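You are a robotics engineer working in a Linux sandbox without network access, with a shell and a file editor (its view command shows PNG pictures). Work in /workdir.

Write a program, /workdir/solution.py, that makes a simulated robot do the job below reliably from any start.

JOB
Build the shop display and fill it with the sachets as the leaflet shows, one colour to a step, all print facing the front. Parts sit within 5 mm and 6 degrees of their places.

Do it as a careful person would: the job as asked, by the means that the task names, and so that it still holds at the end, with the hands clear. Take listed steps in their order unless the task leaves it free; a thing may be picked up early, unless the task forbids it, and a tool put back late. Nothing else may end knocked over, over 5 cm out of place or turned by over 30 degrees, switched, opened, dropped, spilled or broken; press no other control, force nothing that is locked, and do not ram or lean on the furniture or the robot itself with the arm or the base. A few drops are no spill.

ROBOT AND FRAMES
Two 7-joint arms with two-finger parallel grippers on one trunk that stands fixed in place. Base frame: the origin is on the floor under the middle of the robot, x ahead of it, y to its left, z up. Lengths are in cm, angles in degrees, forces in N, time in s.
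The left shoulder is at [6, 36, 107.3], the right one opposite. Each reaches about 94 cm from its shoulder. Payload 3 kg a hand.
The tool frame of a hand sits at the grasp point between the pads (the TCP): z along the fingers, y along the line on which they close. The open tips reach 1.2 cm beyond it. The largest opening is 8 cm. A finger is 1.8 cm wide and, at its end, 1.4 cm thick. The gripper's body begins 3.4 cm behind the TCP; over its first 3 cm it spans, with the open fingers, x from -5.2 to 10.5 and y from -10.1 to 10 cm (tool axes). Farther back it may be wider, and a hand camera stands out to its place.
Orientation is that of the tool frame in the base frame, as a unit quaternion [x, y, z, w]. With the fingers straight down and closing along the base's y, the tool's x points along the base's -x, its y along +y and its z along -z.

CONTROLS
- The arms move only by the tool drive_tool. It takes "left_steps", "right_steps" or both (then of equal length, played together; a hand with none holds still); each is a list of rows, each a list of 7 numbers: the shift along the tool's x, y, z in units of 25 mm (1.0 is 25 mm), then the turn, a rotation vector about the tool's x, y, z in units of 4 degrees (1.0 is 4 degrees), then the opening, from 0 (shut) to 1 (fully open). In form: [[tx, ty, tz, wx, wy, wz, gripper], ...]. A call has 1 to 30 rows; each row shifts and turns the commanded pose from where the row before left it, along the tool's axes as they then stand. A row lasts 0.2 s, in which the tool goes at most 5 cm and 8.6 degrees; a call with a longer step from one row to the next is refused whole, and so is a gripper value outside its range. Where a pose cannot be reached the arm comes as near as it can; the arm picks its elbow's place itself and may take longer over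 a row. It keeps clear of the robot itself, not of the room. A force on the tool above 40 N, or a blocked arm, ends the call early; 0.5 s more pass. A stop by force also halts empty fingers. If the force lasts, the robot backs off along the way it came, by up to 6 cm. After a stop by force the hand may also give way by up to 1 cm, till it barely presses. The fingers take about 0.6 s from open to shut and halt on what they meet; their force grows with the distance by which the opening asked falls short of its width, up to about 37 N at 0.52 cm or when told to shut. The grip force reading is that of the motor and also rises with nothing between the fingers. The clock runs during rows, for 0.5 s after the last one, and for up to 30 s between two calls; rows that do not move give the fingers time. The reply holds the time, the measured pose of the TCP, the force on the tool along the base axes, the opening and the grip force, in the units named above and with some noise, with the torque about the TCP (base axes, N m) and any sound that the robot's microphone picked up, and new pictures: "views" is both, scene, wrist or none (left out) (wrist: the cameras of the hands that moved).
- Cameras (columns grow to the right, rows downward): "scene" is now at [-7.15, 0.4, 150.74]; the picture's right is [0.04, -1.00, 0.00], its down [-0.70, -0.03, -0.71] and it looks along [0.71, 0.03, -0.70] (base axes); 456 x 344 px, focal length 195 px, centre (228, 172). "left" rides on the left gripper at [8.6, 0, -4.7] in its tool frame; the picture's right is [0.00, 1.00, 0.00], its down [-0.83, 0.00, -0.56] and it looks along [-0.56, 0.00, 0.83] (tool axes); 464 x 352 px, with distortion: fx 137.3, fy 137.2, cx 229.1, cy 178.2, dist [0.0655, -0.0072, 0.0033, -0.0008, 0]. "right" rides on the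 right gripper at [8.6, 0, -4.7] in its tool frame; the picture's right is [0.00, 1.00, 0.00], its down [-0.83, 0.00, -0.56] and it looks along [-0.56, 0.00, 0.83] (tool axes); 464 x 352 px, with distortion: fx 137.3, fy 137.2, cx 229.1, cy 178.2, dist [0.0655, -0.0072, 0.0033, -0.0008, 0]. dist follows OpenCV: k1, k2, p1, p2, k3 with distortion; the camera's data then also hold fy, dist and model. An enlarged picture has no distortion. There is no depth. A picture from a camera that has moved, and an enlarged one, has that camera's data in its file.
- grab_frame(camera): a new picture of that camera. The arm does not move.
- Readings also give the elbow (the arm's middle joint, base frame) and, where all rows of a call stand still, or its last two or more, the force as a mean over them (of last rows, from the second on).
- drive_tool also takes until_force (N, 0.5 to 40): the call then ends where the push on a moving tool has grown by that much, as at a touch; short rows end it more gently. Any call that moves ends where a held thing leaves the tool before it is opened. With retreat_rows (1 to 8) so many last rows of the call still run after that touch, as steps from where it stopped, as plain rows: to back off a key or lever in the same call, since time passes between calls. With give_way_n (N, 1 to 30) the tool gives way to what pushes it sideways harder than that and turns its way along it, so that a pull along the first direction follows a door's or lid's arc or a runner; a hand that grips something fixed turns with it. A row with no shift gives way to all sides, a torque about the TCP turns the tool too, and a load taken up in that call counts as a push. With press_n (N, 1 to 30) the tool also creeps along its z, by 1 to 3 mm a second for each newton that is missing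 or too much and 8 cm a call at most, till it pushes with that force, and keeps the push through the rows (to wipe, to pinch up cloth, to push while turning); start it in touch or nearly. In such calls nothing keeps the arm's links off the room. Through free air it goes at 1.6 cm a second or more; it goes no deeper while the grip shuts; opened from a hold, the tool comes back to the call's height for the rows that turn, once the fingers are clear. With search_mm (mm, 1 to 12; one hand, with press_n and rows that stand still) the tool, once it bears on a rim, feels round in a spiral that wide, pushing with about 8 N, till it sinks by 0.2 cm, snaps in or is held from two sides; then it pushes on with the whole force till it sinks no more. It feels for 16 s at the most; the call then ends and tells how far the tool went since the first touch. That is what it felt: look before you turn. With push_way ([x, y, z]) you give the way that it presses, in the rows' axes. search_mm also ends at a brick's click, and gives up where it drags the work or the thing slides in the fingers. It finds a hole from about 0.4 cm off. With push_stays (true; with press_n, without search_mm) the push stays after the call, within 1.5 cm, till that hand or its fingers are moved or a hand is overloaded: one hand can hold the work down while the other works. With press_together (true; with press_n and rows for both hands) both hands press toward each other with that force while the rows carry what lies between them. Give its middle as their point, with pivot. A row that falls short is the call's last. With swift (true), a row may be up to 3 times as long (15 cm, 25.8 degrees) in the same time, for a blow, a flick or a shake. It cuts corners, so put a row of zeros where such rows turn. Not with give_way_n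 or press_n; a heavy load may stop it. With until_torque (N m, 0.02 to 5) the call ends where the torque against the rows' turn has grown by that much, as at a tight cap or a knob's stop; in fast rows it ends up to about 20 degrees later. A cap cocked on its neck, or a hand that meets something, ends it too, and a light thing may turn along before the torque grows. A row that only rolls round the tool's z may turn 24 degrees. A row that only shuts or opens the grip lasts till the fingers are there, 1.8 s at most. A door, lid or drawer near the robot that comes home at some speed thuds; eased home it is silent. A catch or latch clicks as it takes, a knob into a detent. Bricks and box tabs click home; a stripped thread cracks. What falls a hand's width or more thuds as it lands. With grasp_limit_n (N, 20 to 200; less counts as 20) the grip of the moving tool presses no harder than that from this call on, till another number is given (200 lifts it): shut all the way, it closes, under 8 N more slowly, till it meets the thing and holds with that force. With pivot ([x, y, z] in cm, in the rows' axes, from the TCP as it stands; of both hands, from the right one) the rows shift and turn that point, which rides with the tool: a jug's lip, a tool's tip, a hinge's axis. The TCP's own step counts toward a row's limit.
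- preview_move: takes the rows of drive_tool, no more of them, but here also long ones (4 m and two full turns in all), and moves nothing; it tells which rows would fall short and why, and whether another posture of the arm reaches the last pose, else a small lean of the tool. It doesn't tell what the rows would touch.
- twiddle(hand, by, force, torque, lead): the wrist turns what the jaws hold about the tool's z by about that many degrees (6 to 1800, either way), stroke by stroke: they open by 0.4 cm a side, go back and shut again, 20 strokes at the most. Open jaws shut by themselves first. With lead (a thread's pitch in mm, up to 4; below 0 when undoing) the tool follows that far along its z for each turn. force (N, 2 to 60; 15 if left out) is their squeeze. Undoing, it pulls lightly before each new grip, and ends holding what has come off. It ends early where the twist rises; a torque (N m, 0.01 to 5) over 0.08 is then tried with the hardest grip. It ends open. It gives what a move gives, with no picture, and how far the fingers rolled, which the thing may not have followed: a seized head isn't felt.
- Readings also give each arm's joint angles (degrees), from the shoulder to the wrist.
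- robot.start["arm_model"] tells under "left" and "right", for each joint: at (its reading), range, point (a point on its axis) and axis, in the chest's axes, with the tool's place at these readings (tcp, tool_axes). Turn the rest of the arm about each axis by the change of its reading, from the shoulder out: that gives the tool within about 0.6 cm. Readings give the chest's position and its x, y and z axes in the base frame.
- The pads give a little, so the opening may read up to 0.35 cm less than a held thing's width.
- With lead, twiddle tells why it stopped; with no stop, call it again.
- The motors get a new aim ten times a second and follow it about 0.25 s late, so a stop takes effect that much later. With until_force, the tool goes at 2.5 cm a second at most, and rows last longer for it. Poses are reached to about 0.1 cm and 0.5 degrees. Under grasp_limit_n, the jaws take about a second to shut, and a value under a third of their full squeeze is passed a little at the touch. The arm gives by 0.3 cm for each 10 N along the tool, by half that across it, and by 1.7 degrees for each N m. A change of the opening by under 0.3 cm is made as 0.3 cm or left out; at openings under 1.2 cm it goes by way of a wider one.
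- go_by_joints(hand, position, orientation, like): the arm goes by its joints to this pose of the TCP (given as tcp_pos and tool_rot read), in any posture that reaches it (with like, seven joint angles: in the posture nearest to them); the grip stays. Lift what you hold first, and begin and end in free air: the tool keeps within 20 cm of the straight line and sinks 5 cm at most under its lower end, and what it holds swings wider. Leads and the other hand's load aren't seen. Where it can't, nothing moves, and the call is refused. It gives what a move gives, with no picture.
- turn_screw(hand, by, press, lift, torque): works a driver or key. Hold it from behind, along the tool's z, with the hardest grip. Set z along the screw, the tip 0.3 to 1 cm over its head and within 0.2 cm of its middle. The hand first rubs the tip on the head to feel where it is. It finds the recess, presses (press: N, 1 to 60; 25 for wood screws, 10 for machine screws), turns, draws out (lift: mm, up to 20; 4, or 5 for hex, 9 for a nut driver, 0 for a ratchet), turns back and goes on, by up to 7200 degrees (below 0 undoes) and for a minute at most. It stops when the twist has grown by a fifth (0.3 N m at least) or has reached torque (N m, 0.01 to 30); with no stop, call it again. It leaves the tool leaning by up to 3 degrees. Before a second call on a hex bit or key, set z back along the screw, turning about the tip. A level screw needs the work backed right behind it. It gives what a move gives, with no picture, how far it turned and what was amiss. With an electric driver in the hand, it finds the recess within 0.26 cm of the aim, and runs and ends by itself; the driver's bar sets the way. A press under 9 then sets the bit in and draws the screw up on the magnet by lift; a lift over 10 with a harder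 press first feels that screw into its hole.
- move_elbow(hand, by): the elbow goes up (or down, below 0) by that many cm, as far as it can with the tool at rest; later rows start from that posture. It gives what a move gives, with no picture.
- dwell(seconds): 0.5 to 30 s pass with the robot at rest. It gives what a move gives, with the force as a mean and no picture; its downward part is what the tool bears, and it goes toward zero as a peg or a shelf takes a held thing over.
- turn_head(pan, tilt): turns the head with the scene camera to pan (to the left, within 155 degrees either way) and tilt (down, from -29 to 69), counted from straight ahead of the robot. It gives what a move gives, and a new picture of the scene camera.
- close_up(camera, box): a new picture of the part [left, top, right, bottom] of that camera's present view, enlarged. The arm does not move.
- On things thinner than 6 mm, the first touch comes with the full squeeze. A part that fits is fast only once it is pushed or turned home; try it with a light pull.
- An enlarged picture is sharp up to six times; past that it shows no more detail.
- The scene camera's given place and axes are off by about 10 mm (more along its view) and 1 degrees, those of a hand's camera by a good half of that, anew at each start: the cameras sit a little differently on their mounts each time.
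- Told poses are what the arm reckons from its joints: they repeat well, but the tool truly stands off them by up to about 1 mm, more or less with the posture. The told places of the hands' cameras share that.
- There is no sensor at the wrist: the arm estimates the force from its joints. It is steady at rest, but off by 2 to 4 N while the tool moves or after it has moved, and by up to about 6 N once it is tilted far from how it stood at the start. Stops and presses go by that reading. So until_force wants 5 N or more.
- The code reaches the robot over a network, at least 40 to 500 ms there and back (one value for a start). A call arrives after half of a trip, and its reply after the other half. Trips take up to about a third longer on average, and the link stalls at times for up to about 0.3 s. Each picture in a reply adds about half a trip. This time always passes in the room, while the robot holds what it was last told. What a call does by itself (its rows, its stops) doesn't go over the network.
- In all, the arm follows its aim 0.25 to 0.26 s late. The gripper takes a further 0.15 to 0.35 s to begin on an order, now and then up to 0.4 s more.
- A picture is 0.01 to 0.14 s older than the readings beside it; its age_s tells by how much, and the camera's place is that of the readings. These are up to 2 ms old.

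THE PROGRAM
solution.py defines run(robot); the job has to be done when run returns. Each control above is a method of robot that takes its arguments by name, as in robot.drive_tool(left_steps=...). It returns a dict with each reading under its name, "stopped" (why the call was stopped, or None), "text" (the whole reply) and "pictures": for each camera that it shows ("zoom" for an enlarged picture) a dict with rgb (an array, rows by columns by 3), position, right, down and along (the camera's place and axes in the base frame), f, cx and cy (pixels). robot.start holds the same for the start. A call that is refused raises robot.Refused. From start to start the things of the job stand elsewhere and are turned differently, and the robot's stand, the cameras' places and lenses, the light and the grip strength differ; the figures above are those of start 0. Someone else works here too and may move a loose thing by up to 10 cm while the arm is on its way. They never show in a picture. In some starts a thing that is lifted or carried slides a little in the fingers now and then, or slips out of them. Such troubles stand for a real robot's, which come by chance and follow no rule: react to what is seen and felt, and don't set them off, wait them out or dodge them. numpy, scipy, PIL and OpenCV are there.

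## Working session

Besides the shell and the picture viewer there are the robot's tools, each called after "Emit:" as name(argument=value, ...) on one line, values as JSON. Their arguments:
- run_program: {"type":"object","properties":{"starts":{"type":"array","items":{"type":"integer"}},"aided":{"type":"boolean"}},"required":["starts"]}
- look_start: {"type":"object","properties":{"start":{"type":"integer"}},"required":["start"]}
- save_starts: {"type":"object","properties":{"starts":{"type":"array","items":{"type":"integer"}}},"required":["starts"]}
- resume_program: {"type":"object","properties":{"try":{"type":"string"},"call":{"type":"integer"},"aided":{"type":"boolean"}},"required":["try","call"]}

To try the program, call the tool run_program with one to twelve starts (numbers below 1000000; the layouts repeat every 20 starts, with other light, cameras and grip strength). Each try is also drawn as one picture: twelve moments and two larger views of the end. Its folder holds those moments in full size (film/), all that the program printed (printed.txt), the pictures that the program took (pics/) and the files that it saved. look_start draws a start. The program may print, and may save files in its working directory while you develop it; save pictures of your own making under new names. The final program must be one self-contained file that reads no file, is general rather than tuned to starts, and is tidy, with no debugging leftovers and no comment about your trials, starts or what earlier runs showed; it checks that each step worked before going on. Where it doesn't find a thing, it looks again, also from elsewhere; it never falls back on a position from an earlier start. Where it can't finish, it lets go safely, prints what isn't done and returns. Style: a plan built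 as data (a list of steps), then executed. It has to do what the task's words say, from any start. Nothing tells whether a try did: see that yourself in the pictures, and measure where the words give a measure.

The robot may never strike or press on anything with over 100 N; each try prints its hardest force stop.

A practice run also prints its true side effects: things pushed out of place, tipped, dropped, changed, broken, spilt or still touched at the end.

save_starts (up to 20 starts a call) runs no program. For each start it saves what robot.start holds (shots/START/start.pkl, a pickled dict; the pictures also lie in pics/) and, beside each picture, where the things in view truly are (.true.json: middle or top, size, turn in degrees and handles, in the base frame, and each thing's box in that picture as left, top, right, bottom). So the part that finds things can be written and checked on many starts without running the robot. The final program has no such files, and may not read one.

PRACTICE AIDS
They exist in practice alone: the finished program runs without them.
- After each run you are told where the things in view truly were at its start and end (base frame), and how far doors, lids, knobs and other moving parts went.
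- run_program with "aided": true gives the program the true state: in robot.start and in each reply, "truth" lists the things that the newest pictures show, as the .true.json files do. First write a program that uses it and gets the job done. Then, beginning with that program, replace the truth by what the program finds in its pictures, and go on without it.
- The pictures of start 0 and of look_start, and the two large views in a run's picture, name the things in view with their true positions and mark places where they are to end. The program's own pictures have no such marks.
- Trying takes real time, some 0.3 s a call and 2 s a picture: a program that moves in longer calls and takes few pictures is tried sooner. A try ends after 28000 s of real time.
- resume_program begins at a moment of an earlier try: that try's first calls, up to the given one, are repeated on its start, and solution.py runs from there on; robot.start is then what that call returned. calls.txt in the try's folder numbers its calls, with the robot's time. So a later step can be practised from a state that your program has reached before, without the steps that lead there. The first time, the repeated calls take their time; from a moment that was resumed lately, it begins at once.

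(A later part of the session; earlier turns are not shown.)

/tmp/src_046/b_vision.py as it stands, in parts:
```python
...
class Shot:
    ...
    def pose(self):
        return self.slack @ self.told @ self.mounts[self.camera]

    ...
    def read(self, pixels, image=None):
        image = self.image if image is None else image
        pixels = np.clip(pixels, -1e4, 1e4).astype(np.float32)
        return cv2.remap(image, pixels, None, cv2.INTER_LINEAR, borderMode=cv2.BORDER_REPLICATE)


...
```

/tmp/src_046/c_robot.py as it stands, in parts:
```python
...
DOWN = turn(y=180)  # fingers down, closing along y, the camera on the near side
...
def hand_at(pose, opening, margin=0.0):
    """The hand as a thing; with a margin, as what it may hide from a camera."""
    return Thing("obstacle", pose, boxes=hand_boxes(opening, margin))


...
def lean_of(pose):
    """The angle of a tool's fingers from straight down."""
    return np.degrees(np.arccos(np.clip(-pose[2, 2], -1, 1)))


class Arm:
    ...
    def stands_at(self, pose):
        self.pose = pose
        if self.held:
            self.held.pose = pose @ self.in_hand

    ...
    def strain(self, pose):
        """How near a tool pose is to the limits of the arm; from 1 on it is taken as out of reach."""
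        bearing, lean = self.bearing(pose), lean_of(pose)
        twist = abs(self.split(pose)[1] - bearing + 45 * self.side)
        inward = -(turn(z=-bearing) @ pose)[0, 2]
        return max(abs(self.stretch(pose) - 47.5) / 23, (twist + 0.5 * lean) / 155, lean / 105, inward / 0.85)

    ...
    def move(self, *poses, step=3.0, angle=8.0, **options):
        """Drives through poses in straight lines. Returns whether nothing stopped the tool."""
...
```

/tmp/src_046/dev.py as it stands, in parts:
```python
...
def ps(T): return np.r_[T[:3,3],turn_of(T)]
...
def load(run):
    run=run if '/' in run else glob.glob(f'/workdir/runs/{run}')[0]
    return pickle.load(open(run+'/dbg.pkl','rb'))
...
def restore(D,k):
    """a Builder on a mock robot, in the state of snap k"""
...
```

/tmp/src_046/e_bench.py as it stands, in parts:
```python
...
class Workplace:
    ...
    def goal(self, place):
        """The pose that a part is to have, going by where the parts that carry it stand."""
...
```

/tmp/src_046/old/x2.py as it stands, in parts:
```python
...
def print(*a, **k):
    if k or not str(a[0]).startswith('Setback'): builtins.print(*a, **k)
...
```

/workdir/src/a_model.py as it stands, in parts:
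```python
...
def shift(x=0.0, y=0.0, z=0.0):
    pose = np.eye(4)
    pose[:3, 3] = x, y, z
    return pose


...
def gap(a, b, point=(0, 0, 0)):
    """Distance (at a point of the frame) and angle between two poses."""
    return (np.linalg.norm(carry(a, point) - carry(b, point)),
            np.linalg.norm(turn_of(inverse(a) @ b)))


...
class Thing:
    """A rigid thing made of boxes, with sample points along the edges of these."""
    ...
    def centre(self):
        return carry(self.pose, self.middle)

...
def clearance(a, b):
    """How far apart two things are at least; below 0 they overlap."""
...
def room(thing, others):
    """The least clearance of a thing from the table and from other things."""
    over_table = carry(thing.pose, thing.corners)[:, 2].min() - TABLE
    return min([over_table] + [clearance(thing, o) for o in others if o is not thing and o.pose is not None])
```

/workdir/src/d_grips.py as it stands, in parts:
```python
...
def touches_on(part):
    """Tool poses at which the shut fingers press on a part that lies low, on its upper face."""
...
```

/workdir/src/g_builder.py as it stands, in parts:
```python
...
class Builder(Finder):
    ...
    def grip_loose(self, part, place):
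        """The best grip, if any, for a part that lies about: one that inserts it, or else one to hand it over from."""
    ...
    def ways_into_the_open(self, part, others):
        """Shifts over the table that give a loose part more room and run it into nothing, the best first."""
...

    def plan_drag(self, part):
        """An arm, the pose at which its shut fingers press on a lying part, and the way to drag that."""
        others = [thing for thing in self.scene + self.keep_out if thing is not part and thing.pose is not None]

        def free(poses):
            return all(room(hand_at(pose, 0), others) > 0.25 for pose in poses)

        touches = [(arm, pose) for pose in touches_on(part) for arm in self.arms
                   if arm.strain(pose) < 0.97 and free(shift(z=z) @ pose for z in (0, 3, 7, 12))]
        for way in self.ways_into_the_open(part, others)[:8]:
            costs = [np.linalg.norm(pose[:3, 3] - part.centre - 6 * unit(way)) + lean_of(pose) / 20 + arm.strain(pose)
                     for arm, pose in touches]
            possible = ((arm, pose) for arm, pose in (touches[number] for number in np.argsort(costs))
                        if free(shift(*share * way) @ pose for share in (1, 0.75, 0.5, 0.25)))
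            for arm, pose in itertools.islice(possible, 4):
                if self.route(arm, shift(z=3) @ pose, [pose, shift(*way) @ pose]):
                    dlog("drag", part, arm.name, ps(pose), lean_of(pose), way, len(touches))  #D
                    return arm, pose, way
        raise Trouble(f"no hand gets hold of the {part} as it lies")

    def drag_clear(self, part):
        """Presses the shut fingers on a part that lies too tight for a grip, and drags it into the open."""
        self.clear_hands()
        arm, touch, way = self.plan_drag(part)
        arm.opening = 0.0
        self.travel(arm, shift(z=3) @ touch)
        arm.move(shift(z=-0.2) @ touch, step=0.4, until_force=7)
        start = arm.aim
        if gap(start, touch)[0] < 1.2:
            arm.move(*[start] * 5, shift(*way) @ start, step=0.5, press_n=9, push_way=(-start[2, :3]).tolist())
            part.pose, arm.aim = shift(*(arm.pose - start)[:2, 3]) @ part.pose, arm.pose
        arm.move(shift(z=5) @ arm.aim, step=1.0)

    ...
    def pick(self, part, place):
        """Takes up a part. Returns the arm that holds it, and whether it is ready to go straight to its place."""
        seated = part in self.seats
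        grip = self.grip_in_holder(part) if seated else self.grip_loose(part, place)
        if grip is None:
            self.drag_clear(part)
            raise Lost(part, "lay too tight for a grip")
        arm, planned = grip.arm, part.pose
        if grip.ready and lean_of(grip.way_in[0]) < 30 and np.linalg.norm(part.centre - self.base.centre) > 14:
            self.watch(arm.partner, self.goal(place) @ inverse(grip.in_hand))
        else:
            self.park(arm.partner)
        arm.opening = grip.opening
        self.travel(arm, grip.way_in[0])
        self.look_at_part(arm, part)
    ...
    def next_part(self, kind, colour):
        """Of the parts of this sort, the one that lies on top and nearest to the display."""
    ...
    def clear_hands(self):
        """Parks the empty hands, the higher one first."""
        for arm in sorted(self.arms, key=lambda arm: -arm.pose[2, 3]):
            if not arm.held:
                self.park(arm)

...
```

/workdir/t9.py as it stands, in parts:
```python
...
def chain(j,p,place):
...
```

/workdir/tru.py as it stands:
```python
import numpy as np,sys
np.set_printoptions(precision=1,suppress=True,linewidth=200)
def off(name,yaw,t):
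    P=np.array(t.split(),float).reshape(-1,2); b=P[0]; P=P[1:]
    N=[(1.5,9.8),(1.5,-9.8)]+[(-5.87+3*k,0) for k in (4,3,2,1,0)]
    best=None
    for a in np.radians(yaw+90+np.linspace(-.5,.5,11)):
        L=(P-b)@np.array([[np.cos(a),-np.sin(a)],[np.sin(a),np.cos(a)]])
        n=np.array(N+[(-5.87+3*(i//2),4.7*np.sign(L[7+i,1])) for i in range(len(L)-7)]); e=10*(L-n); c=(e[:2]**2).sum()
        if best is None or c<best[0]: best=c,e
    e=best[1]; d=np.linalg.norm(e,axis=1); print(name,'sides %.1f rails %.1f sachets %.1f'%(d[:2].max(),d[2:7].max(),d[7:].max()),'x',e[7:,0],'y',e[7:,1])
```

Emit:
run_program(starts=[18,7,1,13,6,9,4], aided=true)

```text
start 18: the program ran to its end; ended at 251 s after 138 calls; force stops 0; side effects: none; picture: runs/047_start18/film.png
truly, at the start (base frame, cm): display base middle [80.9, -6.5, 73.0], turned -90.0 degrees; stepped side middle [76.3, -45.3, 79.0], turned -90.0 degrees; stepped side middle [76.3, -49.7, 79.0], turned -90.0 degrees; pocket rail middle [84.9, 30.3, 74.0], turned 0.0 degrees; pocket rail middle [84.9, 25.3, 74.0], turned 0.0 degrees; pocket rail middle [84.9, 20.3, 74.0], turned 0.0 degrees; pocket rail middle [85.0, 15.3, 74.0], turned 0.0 degrees; pocket rail middle [85.0, 10.3, 74.0], turned 0.0 degrees; moringa sachet middle [78.3, -36.4, 77.8], turned -90.0 degrees; moringa sachet middle [71.1, -27.0, 77.8], turned -90.0 degrees; roselle sachet middle [81.9, -36.4, 77.8], turned -90.0 degrees; roselle sachet middle [74.7, -27.0, 77.8], turned -90.0 degrees; lemongrass sachet middle [67.5, -27.0, 77.8], turned -90.0 degrees; lemongrass sachet middle [74.7, -36.4, 77.8], turned -90.0 degrees; blue pea sachet middle [71.1, -36.4, 77.8], turned -90.0 degrees; blue pea sachet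 middle [81.9, -27.0, 77.8], turned -90.0 degrees
truly, at the end (base frame, cm): display base middle [65.6, -7.0, 73.0], turned -90.0 degrees; stepped side middle [67.1, 2.8, 79.0], turned -90.0 degrees; stepped side middle [76.3, -49.7, 79.0], turned -90.0 degrees; pocket rail middle [84.9, 30.3, 74.0], turned 0.0 degrees; pocket rail middle [84.9, 25.3, 74.0], turned 0.0 degrees; pocket rail middle [84.9, 20.3, 74.0], turned 0.0 degrees; pocket rail middle [85.0, 15.3, 74.0], turned 0.0 degrees; pocket rail middle [85.9, 6.6, 73.7], turned 0.0 degrees; moringa sachet middle [78.3, -36.4, 77.8], turned -90.0 degrees; moringa sachet middle [71.1, -27.0, 77.8], turned -90.0 degrees; roselle sachet middle [81.9, -36.4, 77.8], turned -90.0 degrees; roselle sachet middle [74.7, -27.0, 77.8], turned -90.0 degrees; lemongrass sachet middle [67.5, -27.0, 77.8], turned -90.0 degrees; lemongrass sachet middle [74.7, -36.4, 77.8], turned -90.0 degrees; blue pea sachet middle [71.1, -36.4, 77.8], turned -90.0 degrees; blue pea sachet middle [81.9, -27.0, 77.8], turned -90.0 degrees
Setback: the rail lay too tight for a grip.
Setback: no hand gets hold of the rail as it lies.
Not done: drop

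start 7: the program ran to its end; ended at 264 s after 139 calls; force stops 0; side effects: none; picture: runs/047_start7/film.png
truly, at the start (base frame, cm): display base middle [81.6, -6.9, 73.0], turned -92.0 degrees; stepped side middle [75.1, -45.1, 79.0], turned -93.0 degrees; stepped side middle [74.9, -49.5, 79.0], turned -93.0 degrees; pocket rail middle [80.3, 30.4, 74.0], turned 1.0 degrees; pocket rail middle [80.3, 25.4, 74.0], turned 1.0 degrees; pocket rail middle [80.4, 20.4, 74.0], turned 1.0 degrees; pocket rail middle [80.5, 15.4, 74.0], turned 1.0 degrees; pocket rail middle [80.5, 10.4, 74.0], turned 1.0 degrees; moringa sachet middle [77.5, -36.3, 77.8], turned -93.0 degrees; moringa sachet middle [70.8, -26.6, 77.8], turned -93.0 degrees; roselle sachet middle [81.1, -36.5, 77.8], turned -93.0 degrees; roselle sachet middle [74.4, -26.8, 77.8], turned -93.0 degrees; lemongrass sachet middle [67.2, -26.4, 77.8], turned -93.0 degrees; lemongrass sachet middle [73.9, -36.2, 77.8], turned -93.0 degrees; blue pea sachet middle [70.3, -36.0, 77.8], turned -93.0 degrees; blue pea sachet middle [81.6, -27.1, 77.8], turned -93.0 degrees
truly, at the end (base frame, cm): display base middle [65.9, -7.5, 73.0], turned -93.0 degrees; stepped side middle [68.0, 2.2, 79.0], turned -93.0 degrees; stepped side middle [74.9, -49.5, 79.0], turned -93.0 degrees; pocket rail middle [80.3, 30.4, 74.0], turned 1.0 degrees; pocket rail middle [80.3, 25.4, 74.0], turned 1.0 degrees; pocket rail middle [80.4, 20.4, 74.0], turned 1.0 degrees; pocket rail middle [80.5, 15.4, 74.0], turned 1.0 degrees; pocket rail middle [83.1, 6.3, 73.1], turned -1.0 degrees; moringa sachet middle [77.5, -36.3, 77.8], turned -93.0 degrees; moringa sachet middle [70.8, -26.6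, 77.8], turned -93.0 degrees; roselle sachet middle [81.1, -36.5, 77.8], turned -93.0 degrees; roselle sachet middle [74.4, -26.8, 77.8], turned -93.0 degrees; lemongrass sachet middle [67.2, -26.4, 77.8], turned -93.0 degrees; lemongrass sachet middle [73.9, -36.2, 77.8], turned -93.0 degrees; blue pea sachet middle [70.3, -36.0, 77.8], turned -93.0 degrees; blue pea sachet middle [81.6, -27.1, 77.8], turned -93.0 degrees
Setback: the rail lay too tight for a grip.
Setback: no hand gets hold of the rail as it lies.
Not done: drop

start 1: the program ran to its end; ended at 360 s after 275 calls; force stops 0; side effects: none; picture: runs/047_start1/film.png
truly, at the start (base frame, cm): display base middle [70.9, 3.0, 73.0], turned -87.0 degrees; stepped side middle [66.3, -35.3, 79.0], turned -90.0 degrees; stepped side middle [66.3, -39.7, 79.0], turned -90.0 degrees; pocket rail middle [73.7, 41.2, 74.0], turned -2.0 degrees; pocket rail middle [73.5, 36.2, 74.0], turned -2.0 degrees; pocket rail middle [73.3, 31.2, 74.0], turned -2.0 degrees; pocket rail middle [73.2, 26.2, 74.0], turned -2.0 degrees; pocket rail middle [73.0, 21.2, 74.0], turned -2.0 degrees; moringa sachet middle [68.3, -26.4, 77.8], turned -90.0 degrees; moringa sachet middle [61.1, -17.0, 77.8], turned -90.0 degrees; roselle sachet middle [71.9, -26.4, 77.8], turned -90.0 degrees; roselle sachet middle [64.7, -17.0, 77.8], turned -90.0 degrees; lemongrass sachet middle [57.5, -17.0, 77.8], turned -90.0 degrees; lemongrass sachet middle [64.7, -26.4, 77.8], turned -90.0 degrees; blue pea sachet middle [61.1, -26.4, 77.8], turned -90.0 degrees; blue pea sachet middle [71.9, -17.0, 77.8], turned -90.0 degrees
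truly, at the end (base frame, cm): display base middle [60.7, 2.5, 73.0], turned -87.0 degrees; stepped side middle [61.7, 12.3, 79.0], turned -87.0 degrees; stepped side middle [66.3, -39.7, 79.0], turned -90.0 degrees; pocket rail middle [73.7, 41.2, 74.0], turned -2.0 degrees; pocket rail middle [73.5, 36.2, 74.0], turned -2.0 degrees; pocket rail middle [73.3, 31.2, 74.0], turned -2.0 degrees; pocket rail middle [73.2, 26.2, 74.0], turned -2.0 degrees; pocket rail middle [55.8, 17.2, 73.4], turned 1.0 degrees; moringa sachet middle [68.3, -26.4, 77.8], turned -90.0 degrees; moringa sachet middle [61.1, -17.0, 77.8], turned -90.0 degrees; roselle sachet middle [71.9, -26.4, 77.8], turned -90.0 degrees; roselle sachet middle [64.7, -17.0, 77.8], turned -90.0 degrees; lemongrass sachet middle [57.5, -17.0, 77.8], turned -90.0 degrees; lemongrass sachet middle [64.7, -26.4, 77.8], turned -90.0 degrees; blue pea sachet middle [61.1, -26.4, 77.8], turned -90.0 degrees; blue pea sachet middle [71.9, -17.0, 77.8], turned -90.0 degrees
Setback: the rail lay too tight for a grip.
The display is built and filled.

start 13: the program ran to its end; ended at 340 s after 175 calls; force stops 0; side effects: none; picture: runs/047_start13/film.png
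truly, at the start (base frame, cm): display base middle [77.4, 3.5, 73.0], turned -95.0 degrees; stepped side middle [71.3, -35.3, 79.0], turned -90.0 degrees; stepped side middle [71.3, -39.7, 79.0], turned -90.0 degrees; pocket rail middle [69.8, 46.0, 73.1], turned -178.0 degrees; pocket rail middle [78.3, 36.0, 74.0], turned 0.0 degrees; pocket rail middle [78.3, 31.0, 74.0], turned 0.0 degrees; pocket rail middle [78.3, 26.0, 74.0], turned 0.0 degrees; pocket rail middle [78.3, 21.0, 74.0], turned 0.0 degrees; moringa sachet middle [73.3, -26.4, 77.8], turned -90.0 degrees; moringa sachet middle [66.1, -17.0, 77.8], turned -90.0 degrees; roselle sachet middle [76.9, -26.4, 77.8], turned -90.0 degrees; roselle sachet middle [69.7, -17.0, 77.8], turned -90.0 degrees; lemongrass sachet middle [62.5, -17.0, 77.8], turned -90.0 degrees; lemongrass sachet middle [69.7, -26.4, 77.8], turned -90.0 degrees; blue pea sachet middle [66.1, -26.4, 77.8], turned -90.0 degrees; blue pea sachet middle [76.9, -17.0, 77.8], turned -90.0 degrees
truly, at the end (base frame, cm): display base middle [60.8, 2.8, 73.0], turned -95.0 degrees; stepped side middle [53.6, 22.5, 75.5], turned -120.0 degrees; stepped side middle [71.3, -39.7, 79.0], turned -90.0 degrees; pocket rail middle [69.8, 46.0, 73.1], turned -178.0 degrees; pocket rail middle [78.3, 36.1, 74.0], turned 0.0 degrees; pocket rail middle [78.3, 31.1, 74.0], turned 0.0 degrees; pocket rail middle [78.3, 26.1, 74.0], turned 0.0 degrees; pocket rail middle [78.3, 21.1, 74.0], turned 0.0 degrees; moringa sachet middle [73.3, -26.4, 77.8], turned -90.0 degrees; moringa sachet middle [66.1, -17.0, 77.8], turned -90.0 degrees; roselle sachet middle [76.9, -26.4, 77.8], turned -90.0 degrees; roselle sachet middle [69.7, -17.0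, 77.8], turned -90.0 degrees; lemongrass sachet middle [62.5, -17.0, 77.8], turned -90.0 degrees; lemongrass sachet middle [69.7, -26.4, 77.8], turned -90.0 degrees; blue pea sachet middle [66.1, -26.4, 77.8], turned -90.0 degrees; blue pea sachet middle [76.9, -17.0, 77.8], turned -90.0 degrees
The display is built and filled.

start 6: the program ran to its end; ended at 181 s after 119 calls; force stops 0; side effects: none; picture: runs/047_start6/film.png
truly, at the start (base frame, cm): display base middle [75.5, 12.1, 73.0], turned -89.0 degrees; stepped side middle [70.3, -25.3, 79.0], turned -90.0 degrees; stepped side middle [70.3, -29.7, 79.0], turned -90.0 degrees; pocket rail middle [79.5, 51.1, 74.0], turned -7.0 degrees; pocket rail middle [78.8, 46.1, 74.0], turned -7.0 degrees; pocket rail middle [78.2, 41.2, 74.0], turned -7.0 degrees; pocket rail middle [77.6, 36.2, 74.0], turned -7.0 degrees; pocket rail middle [76.9, 31.3, 74.0], turned -7.0 degrees; moringa sachet middle [72.3, -16.4, 77.8], turned -90.0 degrees; moringa sachet middle [65.1, -7.0, 77.8], turned -90.0 degrees; roselle sachet middle [75.9, -16.4, 77.8], turned -90.0 degrees; roselle sachet middle [68.7, -7.0, 77.8], turned -90.0 degrees; lemongrass sachet middle [61.5, -7.0, 77.8], turned -90.0 degrees; lemongrass sachet middle [68.7, -16.4, 77.8], turned -90.0 degrees; blue pea sachet middle [65.1, -16.4, 77.8], turned -90.0 degrees; blue pea sachet middle [75.9, -7.0, 77.8], turned -90.0 degrees
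truly, at the end (base frame, cm): display base middle [54.0, 11.1, 73.0], turned -89.0 degrees; stepped side middle [45.9, -13.9, 78.4], turned 0.0 degrees; stepped side middle [70.3, -29.7, 79.0], turned -90.0 degrees; pocket rail middle [79.5, 51.1, 74.0], turned -7.0 degrees; pocket rail middle [78.8, 46.1, 74.0], turned -7.0 degrees; pocket rail middle [78.2, 41.2, 74.0], turned -7.0 degrees; pocket rail middle [77.6, 36.2, 74.0], turned -7.0 degrees; pocket rail middle [76.9, 31.3, 74.0], turned -7.0 degrees; moringa sachet middle [72.3, -16.4, 77.8], turned -90.0 degrees; moringa sachet middle [65.1, -7.0, 77.8], turned -90.0 degrees; roselle sachet middle [75.9, -16.4, 77.8], turned -90.0 degrees; roselle sachet middle [68.7, -7.0, 77.8], turned -90.0 degrees; lemongrass sachet middle [61.5, -7.0, 77.8], turned -90.0 degrees; lemongrass sachet middle [68.7, -16.4, 77.8], turned -90.0 degrees; blue pea sachet middle [65.1, -16.4, 77.8], turned -90.0 degrees; blue pea sachet middle [75.9, -7.0, 77.8], turned -90.0 degrees
Setback: the right hand finds no way.
Setback: the right hand finds no way.
Not done: drop

start 9: the program ran to its end; ended at 260 s after 157 calls; force stops 0; side effects: none; picture: runs/047_start9/film.png
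truly, at the start (base frame, cm): display base middle [66.3, 3.7, 73.0], turned -87.0 degrees; stepped side middle [61.6, -35.9, 79.0], turned -86.0 degrees; stepped side middle [62.0, -40.3, 79.0], turned -86.0 degrees; pocket rail middle [68.8, 40.3, 74.0], turned 0.0 degrees; pocket rail middle [68.8, 35.3, 74.0], turned 0.0 degrees; pocket rail middle [68.8, 30.3, 74.0], turned 0.0 degrees; pocket rail middle [68.8, 25.3, 74.0], turned 0.0 degrees; pocket rail middle [68.8, 20.3, 74.0], turned 0.0 degrees; moringa sachet middle [63.0, -26.9, 77.8], turned -86.0 degrees; moringa sachet middle [55.2, -18.1, 77.8], turned -86.0 degrees; roselle sachet middle [66.6, -26.7, 77.8], turned -86.0 degrees; roselle sachet middle [58.8, -17.8, 77.8], turned -86.0 degrees; lemongrass sachet middle [51.6, -18.3, 77.8], turned -86.0 degrees; lemongrass sachet middle [59.4, -27.2, 77.8], turned -86.0 degrees; blue pea sachet middle [55.9, -27.4, 77.8], turned -86.0 degrees; blue pea sachet middle [66.0, -17.3, 77.8], turned -86.0 degrees
truly, at the end (base frame, cm): display base middle [56.8, 2.8, 73.0], turned -87.0 degrees; stepped side middle [61.6, -35.9, 79.0], turned -86.0 degrees; stepped side middle [62.0, -40.3, 79.0], turned -86.0 degrees; pocket rail middle [68.8, 40.3, 74.0], turned 0.0 degrees; pocket rail middle [68.8, 35.3, 74.0], turned 0.0 degrees; pocket rail middle [68.8, 30.3, 74.0], turned 0.0 degrees; pocket rail middle [68.8, 25.3, 74.0], turned 0.0 degrees; pocket rail middle [68.8, 20.3, 74.0], turned 0.0 degrees; moringa sachet middle [63.0, -26.9, 77.8], turned -86.0 degrees; moringa sachet middle [55.2, -18.1, 77.8], turned -86.0 degrees; roselle sachet middle [66.6, -26.7, 77.8], turned -86.0 degrees; roselle sachet middle [58.8, -17.8, 77.8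], turned -86.0 degrees; lemongrass sachet middle [51.6, -18.3, 77.8], turned -86.0 degrees; lemongrass sachet middle [59.4, -27.2, 77.8], turned -86.0 degrees; blue pea sachet middle [55.9, -27.4, 77.8], turned -86.0 degrees; blue pea sachet middle [66.0, -17.3, 77.8], turned -86.0 degrees
The display is built and filled.

start 4: the program ran to its end; ended at 347 s after 250 calls; force stops 0; side effects: none; picture: runs/047_start4/film.png
truly, at the start (base frame, cm): display base middle [64.6, -2.1, 73.0], turned -85.0 degrees; stepped side middle [61.3, -40.3, 79.0], turned -90.0 degrees; stepped side middle [61.3, -44.7, 79.0], turned -90.0 degrees; pocket rail middle [68.4, 35.3, 74.0], turned -4.0 degrees; pocket rail middle [68.1, 30.3, 74.0], turned -4.0 degrees; pocket rail middle [67.8, 25.3, 74.0], turned -4.0 degrees; pocket rail middle [67.5, 20.3, 74.0], turned -4.0 degrees; pocket rail middle [67.2, 15.3, 74.0], turned -4.0 degrees; moringa sachet middle [63.3, -31.4, 77.8], turned -90.0 degrees; moringa sachet middle [56.1, -22.0, 77.8], turned -90.0 degrees; roselle sachet middle [66.9, -31.4, 77.8], turned -90.0 degrees; roselle sachet middle [59.7, -22.0, 77.8], turned -90.0 degrees; lemongrass sachet middle [52.5, -22.0, 77.8], turned -90.0 degrees; lemongrass sachet middle [59.7, -31.4, 77.8], turned -90.0 degrees; blue pea sachet middle [56.1, -31.4, 77.8], turned -90.0 degrees; blue pea sachet middle [66.9, -22.0, 77.8], turned -90.0 degrees
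truly, at the end (base frame, cm): display base middle [56.1, -2.7, 73.0], turned -85.0 degrees; stepped side middle [56.7, 7.2, 79.0], turned -85.0 degrees; stepped side middle [61.3, -44.7, 79.0], turned -90.0 degrees; pocket rail middle [68.4, 35.3, 74.0], turned -4.0 degrees; pocket rail middle [68.1, 30.3, 74.0], turned -4.0 degrees; pocket rail middle [67.8, 25.3, 74.0], turned -4.0 degrees; pocket rail middle [67.5, 20.3, 74.0], turned -4.0 degrees; pocket rail middle [50.6, 11.8, 73.4], turned -4.0 degrees; moringa sachet middle [63.3, -31.4, 77.8], turned -90.0 degrees; moringa sachet middle [56.1, -22.0, 77.8], turned -90.0 degrees; roselle sachet middle [66.9, -31.4, 77.8], turned -90.0 degrees; roselle sachet middle [59.7, -22.0, 77.8], turned -90.0 degrees; lemongrass sachet middle [52.5, -22.0, 77.8], turned -90.0 degrees; lemongrass sachet middle [59.7, -31.4, 77.8], turned -90.0 degrees; blue pea sachet middle [56.1, -31.4, 77.8], turned -90.0 degrees; blue pea sachet middle [66.9, -22.0, 77.8], turned -90.0 degrees
Setback: no hand gets hold of the rail as it lies.
The display is built and filled.
```

```bash
cd /workdir; for d in $(ls -d runs/04[78]*); do echo == $d; grep -E "TROUBLE|CRASH" $d/log.txt | cut -c1-200; awk '/BEFORE/,/EXPECT/' $d/log.txt | grep -v preview | cut -c1-190 | tail -8; grep AFTER $d/log.txt | cut -c1-150; done
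```

```text
== runs/047_start1
[195 c178 s21] TROUBLE the rail lay too tight for a grip
[279 c240 s26] BEFORE rail [59.6  17.28 73.4 ] [59.6  17.28 72.    0.   -0.   90.94] <<run_path>.Grip object at 0x7f1491f17c50>
[303 c242 s26]   mv l [ 52.  62. 104.] err [-0.1   0.02  0.01] 0.3 F [-0.6 -0.5 -0.2] w 7.98 q [-74  -2  44 125   2  56 -31]
[303 c243 s26] drag rail left [ 52.55  17.17  76.05  90.   155.88  -0.  ] 0.0 [-4.  0.  0.] 102
[310 c245 s26]   mv l [52.55 17.17 79.05] err [-0.05 -0.03  0.04] 0.1 F [-0.9  0.8  0.1] w 0.0 q [-24  33  41 132 -46  29  -5]
[313 c246 s26]   mv l [52.55 17.17 75.85] err [-0.05 -0.05  0.17] 0.2 F [-1.4  1.5  4.2] w 0.0 q [-20  37  36 130 -51  27  -2]
[316 c247 s26]   mv l [48.55 17.17 75.85] err [ 0.08 -0.08  0.17] 0.1 F [0.9 0.2 7. ] w 0.0 q [-19  33  35 137 -53  23   2]
[317 c248 s26]   mv l [48.63 17.09 81.02] err [-0.18  0.08 -0.43] 0.1 F [-0.2 -1.5 -1.1] w 0.0 q [-26  26  44 140 -43  26  -4]
[317 c248 s26] EXPECT [55.68 17.21 73.4 ]
[343 c273 s28] AFTER rail [55.73 17.24 73.4 ] [ 55.73  17.24  72.     0.     0.   -89.1 ] <<run_path>.Grip object at 0x7f1491ed31b0>
== runs/047_start13
[249 c141 s22] BEFORE side [54.77 21.61 75.7 ] [ 53.92  16.22  72.36 -58.53   3.01 -11.04] <<run_path>.Grip object at 0x7f71422e4410>
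[272 c143 s22]   mv l [ 52.  62. 104.] err [ 0.07  0.08 -0.02] 0.2 F [ 0.8 -0.7  0.3] w 8.0 q [-50  -1  20 124   0  56 -30]
[272 c144 s22] drag side left [ 52.22  20.94  76.5  127.28 127.28  -0.  ] 0.0 [-2.83  2.83  0.  ] 950
[283 c146 s22]   mv l [52.22 20.94 79.5 ] err [-0.02  0.02  0.03] 0.3 F [-1.4 -0.2 -1.1] w 0.0 q [-14  25  28 137 -30  23 -50]
[285 c147 s22]   mv l [52.22 20.94 76.3 ] err [-0.01  0.03  1.01] 0.2 F [ 1.3 -0.6  1.8] w 0.0 q [-11  28  24 136 -33  20 -47] STOP row 8 (left hand): touch
[289 c148 s22]   mv l [49.38 23.8  77.31] err [ 0.02  0.06 -1.24] 0.3 F [ 1.9 -1.6  1.6] w 0.0 q [-12  26  21 142 -37  15 -46]
[291 c149 s22]   mv l [49.4  23.86 81.07] err [-0.02  0.01  0.01] 0.0 F [ 1.  -0.7 -0.8] w 0.0 q [-19  18  30 145 -27  20 -54]
[291 c149 s22] EXPECT [51.96 24.5  75.7 ]
[322 c173 s24] AFTER side [53.55 22.65 75.6 ] [ 52.47  16.73  73.44 -70.56   1.26 -16.16] <<run_path>.Grip object at 0x7f7142647bb0>
== runs/047_start18
[201 c111 s21] TROUBLE the rail lay too tight for a grip
[250 c136 s23] TROUBLE no hand gets hold of the rail as it lies
== runs/047_start4
[206 c177 s21] TROUBLE no hand gets hold of the rail as it lies
[260 c215 s25] BEFORE rail [54.38 11.82 73.4 ] [54.38 11.82 72.    0.    0.   86.47] <<run_path>.Grip object at 0x7feb18c39130>
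[284 c217 s25]   mv l [ 52.  62. 104.] err [0.04 0.04 0.02] 0.4 F [-0.4 -2.8  0.4] w 7.97 q [-35  -1   6 124   0  56 -30]
[284 c218 s25] drag rail left [ 47.34  12.26  76.05  46.59 173.87  -0.  ] 0.0 [-4.  0.  0.] 114
[293 c220 s25]   mv l [47.34 12.26 79.05] err [0.07 0.09 0.03] 0.1 F [ 0.  -0.4  0.2] w 0.0 q [ -2  24  27 139 -31  21  22]
[296 c221 s25]   mv l [47.34 12.26 75.85] err [0.06 0.06 0.15] 0.1 F [-0.5  0.9  1.9] w 0.0 q [  1  29  22 137 -36  18  26] STOP row 9 (left hand): touch
[299 c222 s25]   mv l [43.4  12.32 76.  ] err [ 0.24 -0.04  0.  ] 0.3 F [ 2.7 -1.   7.9] w 0.0 q [  4  26  20 143 -38  14  30]
[301 c223 s25]   mv l [43.64 12.28 81.  ] err [-0.24  0.07 -0.35] 0.0 F [-0.3 -0.6  0. ] w 0.0 q [ -3  18  30 146 -28  19  22]
[301 c223 s25] EXPECT [50.62 11.78 73.4 ]
[330 c248 s27] AFTER rail [50.6  11.74 73.4 ] [ 50.6   11.74  72.     0.     0.   -93.58] <<run_path>.Grip object at 0x7feb18be9130>
== runs/047_start6
[155 c99 s19] TROUBLE the right hand finds no way
[155 c107 s20] TROUBLE the right hand finds no way
== runs/047_start7
[211 c112 s21] TROUBLE the rail lay too tight for a grip
[263 c137 s23] TROUBLE no hand gets hold of the rail as it lies
== runs/047_start9
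[184 c123 s21] BEFORE black tag [49.56 19.43 72.44] [ 47.48  19.42  72.12 117.23   0.37 136.3 ] None
[203 c125 s21]   mv l [ 52.  62. 104.] err [-0.08  0.07  0.02] 0.3 F [ 0.3 -0.4  0.4] w 7.99 q [-54  -1  24 125   1  56 -30]
[203 c126 s21] drag black tag left [ 48.83  21.18  73.77  46.59 173.87  -0.  ] 0.0 [-1.04  3.86  0.  ] 180
[210 c128 s21]   mv l [48.83 21.18 76.77] err [ 0.01  0.1  -0.01] 0.3 F [ 0.8 -1.3  1.3] w 0.0 q [-18  28  29 141 -45  19  22]
[213 c129 s21]   mv l [48.83 21.18 73.57] err [0.01 0.07 0.5 ] 0.3 F [0.1 0.  1.6] w 0.0 q [-14  32  24 138 -50  16  26] STOP row 8 (left hand): touch
[216 c130 s21]   mv l [47.8  25.11 74.07] err [ 0.08 -0.02 -0.41] 0.2 F [ 0.5 -0.9 -0.7] w 0.0 q [-17  31  21 141 -52  14  23]
[218 c131 s21]   mv l [47.88 25.09 78.66] err [ 0.03  0.   -0.03] 0.0 F [ 1.2  0.4 -0.9] w 0.0 q [-25  22  32 146 -41  18  14]
[218 c131 s21] EXPECT [48.6  23.27 72.44]
[244 c155 s23] AFTER black tag [49.12 21.76 72.2 ] [ 47.02  21.77  72.2  127.13  -0.34 127.13] <<run_path>.Grip object at 0x7f345b737770>
```

```bash
cd /workdir && awk '/STEP 8/,0' runs/047_start18/log.txt | cut -c1-170 | uniq -f3 | head -12; python3 - <<'E'
p='src/g_builder.py'; s=open(p).read()
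s=s.replace('''        if grip is None:
            self.drag_clear(part)
''','''        if grip is None:  # the other arm may be in the way
            self.clear_hands()
            grip = self.grip_loose(part, place)
        if grip is None:
            self.drag_clear(part, place)
''')
s=s.replace('''    def plan_drag(self, part):''','''    def frees(self, part, place, way):
        """Whether there is a grip for a loose part once it has been shifted."""
        pose, part.pose = part.pose, shift(*way) @ part.pose
        try:
            return self.grip_loose(part, place) is not None
        finally:
            part.pose = pose

    def plan_drag(self, part, place):''')
s=s.replace('''        for way in self.ways_into_the_open(part, others)[:8]:
''','''        ways = self.ways_into_the_open(part, others)[:10] if touches else []
        for way in itertools.chain((way for way in ways if self.frees(part, place, way)), ways):
''')
s=s.replace('''    def drag_clear(self, part):''','''    def drag_clear(self, part, place):''')
s=s.replace('''        self.clear_hands()
        arm, touch, way = self.plan_drag(part)''','''        arm, touch, way = self.plan_drag(part, place)''')
s=s.replace('''        if gap(start, touch)[0] < 1.2:
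            arm.move(*[start] * 5,''','''        if gap(start, touch)[0] < 1.2:
            arm.move(*[start] * 6,''')
open(p,'w').write(s)
E
cat > /tmp/e.py <<'E'
exec(open('/workdir/src/dev.py').read())
for r in ('047_start18','047_start7'):
    D=load(r); j=restore(D,23)
    for a in j.arms: a.stands_at(shift(52,62*a.side,104)@DOWN); a.aim=a.pose
    j.built['side',-1]=Thing('side',j.goal(('side',-1)))
    part=j.next_part('rail',None); print(ps(part.pose),ps(j.base.pose),ps(j.tray.pose))
    others=[t for t in j.scene+j.keep_out if t is not part and t.pose is not None]
    t=time.time(); print(j.ways_into_the_open(part,others)[:8],time.time()-t)
    T=[(arm,p) for p in touches_on(part) for arm in j.arms if arm.strain(p)<.97]; print(len(T), sum(all(room(hand_at(shift(z=z)@p,0),others)>.25 for z in (0,3,7,12)) for a,p in T))
    print([(o.kind,round(clearance(part,o),2)) for o in others if clearance(part,o)<2])
    try: print(j.plan_drag(part,('rail',0))[2],time.time()-t)
    except Trouble as e: print(e)
E
python3 /tmp/e.py
```

```text
[167 c99 s20] STEP 8 drop
[167 c100 s21] preview {'every row is in reach': ''}
[176 c101 s21]   mv l [ 52.  62. 104.] err [-0.1   0.02 -0.08] 0.4 F [-2.4 -0.1  0.1] w 8.01 q [-27  -1  -2 125   0  56 -29]
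[176 c102 s21] preview {'every row is in reach': ''}
[183 c103 s21]   mv r [ 52. -62. 104.] err [-0.03  0.04 -0.1 ] 0.5 F [ 0.1 -0.3  0. ] w 2.96 q [-31  -1   1 125   0  55 -29]
[184 c104 s21]   mv r [ 52. -62. 104.] err [-0.03  0.05 -0.11] 0.5 F [-0.2 -0.4  0. ] w 2.96 q [-31  -1   1 125   0  55 -29]
[184 c105 s21] preview {'every row is in reach': ''}
[184 c105 s21] drag rail left [ 85.31  10.14  76.91   0.   155.     0.  ] 25.0 [ 1.04 -3.86  0.  ] 11
[184 c106 s21] preview {'every row is in reach': ''}
[193 c107 s21]   mv l [85.31 10.14 82.59] err [0.03 0.06 0.02] 0.5 F [-1.1  0.2  0.9] w 0.0 q [ 14  62   6  64 -24  31  34]
[194 c108 s21]   mv l [85.31 10.14 79.91] err [-0.01  0.07 -0.1 ] 0.6 F [-1.5  1.3  0.8] w 0.0 q [ 14  65   5  62 -24  30  35]
[196 c109 s21]   mv l [85.31 10.14 76.71] err [0.06 0.1  0.17] 0.5 F [-0.1  1.   3.3] w 0.0 q [ 15  69   4  59 -24  28  35]
[ 85.86   6.93  72.37  13.85  14.02 -89.48] [65.56 -7.2  72.    0.    0.    0.32] [81.8  20.16 72.    0.    0.    0.55]
[] 0.03623056411743164
49 0
[('base', np.float64(0.59)), ('tray', np.float64(-0.0))]
no hand gets hold of the rail as it lies
[ 83.06   7.74  73.1   69.95  68.85 -69.95] [65.94 -7.46 72.    0.    0.   -2.69] [77.33 20.34 72.    0.    0.    0.64]
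[] 0.02941298484802246
92 0
[('base', np.float64(1.05)), ('tray', np.float64(-0.08))]
no hand gets hold of the rail as it lies
```

```bash
cd /workdir && cat > /tmp/e.py <<'E'
exec(open('/workdir/src/dev.py').read())
import collections
for r in ('047_start18','047_start7'):
    D=load(r); j=restore(D,23)
    for a in j.arms: print(a.pose[:3,3]); a.stands_at(shift(52,62*a.side,104)@DOWN); a.aim=a.pose
    j.built['side',-1]=Thing('side',j.goal(('side',-1)))
    part=j.next_part('rail',None); t=time.time()
    print(j.grip_loose(part,('rail',0)),time.time()-t)
    others=[t for t in j.scene+j.keep_out if t is not part and t.pose is not None]
    T=[(arm,p) for p in touches_on(part) for arm in j.arms if arm.strain(p)<.97]
    print(collections.Counter((lambda o:(o.kind,tuple(o.centre.round())))(min(others,key=lambda o:min(clearance(hand_at(shift(z=z)@p,0),o) for z in (0,3,7,12)))) for a,p in T))
    print(collections.Counter((a.name,round(p[0,3]),round(lean_of(p))) for a,p in T))
E
python3 /tmp/e.py
```

```text
[ 52.02  62.01 103.82]
[ 51.97 -61.95 103.89]
None 2.861865997314453
Counter({('side', (np.float64(67.0), np.float64(3.0), np.float64(79.0))): 44, ('rail', (np.float64(85.0), np.float64(15.0), np.float64(74.0))): 5})
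Counter({('left', 79, 25): 7, ('left', 79, 45): 7, ('left', 81, 25): 6, ('left', 81, 45): 6, ('left', 83, 45): 6, ('right', 79, 45): 4, ('right', 81, 45): 4, ('left', 86, 45): 4, ('left', 84, 25): 3, ('right', 79, 25): 2})
[ 52.12  62.1  103.88]
[ 52.01 -62.07 104.04]
None 3.4026284217834473
Counter({('side', (np.float64(68.0), np.float64(2.0), np.float64(79.0))): 80, ('rail', (np.float64(80.0), np.float64(15.0), np.float64(74.0))): 11, ('base', (np.float64(66.0), np.float64(-7.0), np.float64(73.0))): 1})
Counter({('left', 76, 25): 11, ('left', 76, 0): 10, ('left', 76, 45): 8, ('right', 76, 45): 7, ('left', 78, 45): 7, ('left', 81, 25): 6, ('left', 83, 45): 6, ('right', 76, 25): 5, ('left', 79, 25): 5, ('left', 80, 45): 5, ('right', 78, 45): 4, ('left', 83, 25): 4, ('left', 85, 45): 4, ('right', 80, 45): 3, ('right', 79, 25): 2, ('left', 78, 25): 2, ('left', 81, 45): 2, ('right', 81, 45): 1})
```

```bash
cd /workdir && for f in runs/*/log.txt; do n=$(grep -c "handover" $f); [ $n -gt 0 ] && echo -n "$(dirname $f | cut -d/ -f2):$n/$(grep -c 'EXTRA.*out of reach' $f) "; done; echo; grep "c272 s49" runs/046_start618/log.txt | cut -c130-420; cat /tmp/t43.py | head -20; for s in 610 613; do grep -B3 -A1 TROUBLE runs/046_start$s/log.txt | cut -c1-200; done
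```

```text
017_start14:4/0 017_start18:1/24 017_start4:3/0 018_start13:1/0 019_start38:1/3 020_start37:2/0 020_start49:2/2 024_start0:4/0 024_start10:4/0 024_start16:3/1 024_start2:4/0 024_start6:1/0 024_start7:3/0 025_start1:3/0 025_start16:5/1 025_start3:1/0 025_start5:2/0 026_start1:2/0 026_start16:2/0 026_start3:1/0 026_start5:2/1 028_start107:4/0 032_start107:1/2 033_start213:1/0 033_start214:2/1 033_start218:1/2 036_start319:1/0 038_start206:8/6 046_start613:1/0 046_start618:1/2 
] EXTRA {'left hand out of reach, approached as far as the arm can': 'row 3 (row 3: the arm would meet the other arm; short by 0.9 cm and 0.0 degrees)'}
src=open('/workdir/tru.py').read().replace("'x',e[7:,0],'y',e[7:,1])","'side y',e[:2,1],'rail y',e[2:7,1])"); exec(src)
off('501',-86,'60.7 2.3 61.5 12.2 62.8 -7.4 66.7 2.8 63.8 2.4 60.8 2.3 57.8 2.1 54.8 1.9 55.2 -2.6 54.6 6.7 58.2 -2.5 57.6 6.7 60.7 6.9 61.2 -2.4 64.2 -2.2 63.6 7.2')
off('503',-89,'60.6 2.7 61.8 12.6 62.3 -7.1 66.7 3.0 63.7 2.9 60.7 2.8 57.8 2.7 54.8 2.7 55.1 -1.9 54.8 7.4 58.1 -1.8 57.9 7.6 60.8 7.6 61.0 -1.8 64.0 -1.7 63.8 7.7')
off('504',-86,'56.0 -3.1 56.7 6.8 58.2 -13.1 62.1 -3.2 59.1 -3.3 56.1 -3.5 53.1 -3.6 50.1 -3.7 50.6 -8.4 49.9 0.9 53.6 -8.2 53.0 1.2 56.0 1.2 56.7 -8.3 59.7 -8.1 59.0 1.3')
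off('509',-86,'57.6 3.1 58.5 12.9 59.7 -6.9 63.7 3.4 60.7 3.2 57.7 3.0 54.7 2.9 51.7 2.7 52.1 -1.9 51.6 7.3 55.1 -1.9 54.6 7.4 57.5 7.7 58.1 -1.7 61.1 -1.4 60.5 8.0')
off('512',-87,'56.7 -7.4 57.7 2.4 58.7 -17.2 62.9 -7.1 59.9 -7.3 56.9 -7.5 53.9 -7.6 50.9 -7.8 51.4 -12.3 50.9 -3.0 54.3 -12.2 53.9 -2.8 56.9 -2.8 57.3 -12.2 60.3 -11.9 59.9 -2.4')
off('514',-96,'57.9 8.1 60.4 17.8 58.4 -1.8 64.0 7.5 61.1 7.8 58.1 8.1 55.1 8.3 52.1 8.8 51.8 4.3 52.8 13.5 54.8 3.7 55.8 13.1 58.8 12.8 57.8 3.5 60.7 3.2 61.7 12.6')
off('515',-88,'54.6 -4.1 55.7 5.8 56.5 -13.8 60.8 -3.7 57.8 -3.9 54.8 -4.1 51.8 -4.2 48.7 -4.2 49.1 -8.8 48.7 0.5 52.2 -9.0 51.8 0.6 54.8 0.6 55.2 -8.9 58.2 -8.5 57.8 0.9')
off('516',-97,'63.8 -1.5 66.6 8.1 64.0 -11.4 70.0 -2.4 67.0 -1.9 63.9 -1.6 61.0 -1.2 58.0 -0.8 57.6 -5.5 58.9 3.9 60.6 -5.8 61.8 3.5 64.8 3.1 63.5 -6.2 66.5 -6.6 67.8 2.7')
off('519',-87,'56.4 -2.2 57.3 7.7 58.4 -12.0 62.5 -2.1 59.5 -2.1 56.5 -2.3 53.5 -2.3 50.5 -2.5 50.9 -7.1 50.4 2.3 54.0 -6.9 53.5 2.5 56.4 2.5 56.9 -6.9 59.9 -6.7 59.4 2.7')
[349 c210 s42]   mv l [68.17 36.06 77.8 ] err [-0.03 -0.05 -0.02] 0.2 F [ 0.6 -0.6 -0.9] w 2.17 q [-18  40  18 108 -21  34  13]
[349 c211 s42] preview {'every row is in reach': ''}
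[352 c212 s42]   mv l [60.3  -1.55 86.76] err [ 3.7  17.46  2.93] 39.3 F [ 1.6 -0.4  0.3] w 0.0 q [-13  28  34 112 -22  46 -11] STOP row 14 (left hand): the held thing left the tool EXTRA {'heard': 't
[352 c212 s42] TROUBLE the rail slipped out of the fingers
[352 c213 s43] preview {'every row is in reach': ''}
[386 c206 s39]   mv l [78.42 35.98 75.3 ] err [-0.   -0.03  0.01] 0.2 F [-0.9 -3.   0. ] w 3.81 q [ -14   59   19   78  -22   46 -168]
[388 c207 s39]   mv l [78.42 35.98 79.8 ] err [-0.02 -0.01  0.02] 0.2 F [-0.6 -2.4 -1.1] w 3.81 q [ -16   53   20   80  -22   49 -168]
[390 c208 s39]   mv l [78.42 35.98 84.8 ] err [ 0.03 -0.01  0.13] 0.2 F [-0.3 -1.6 -0.5] w 3.81 q [ -17   48   22   81  -20   53 -168]
[390 c208 s39] TROUBLE the rail was not caught by the fingers
[390 c209 s40] preview {'every row is in reach': ''}
```

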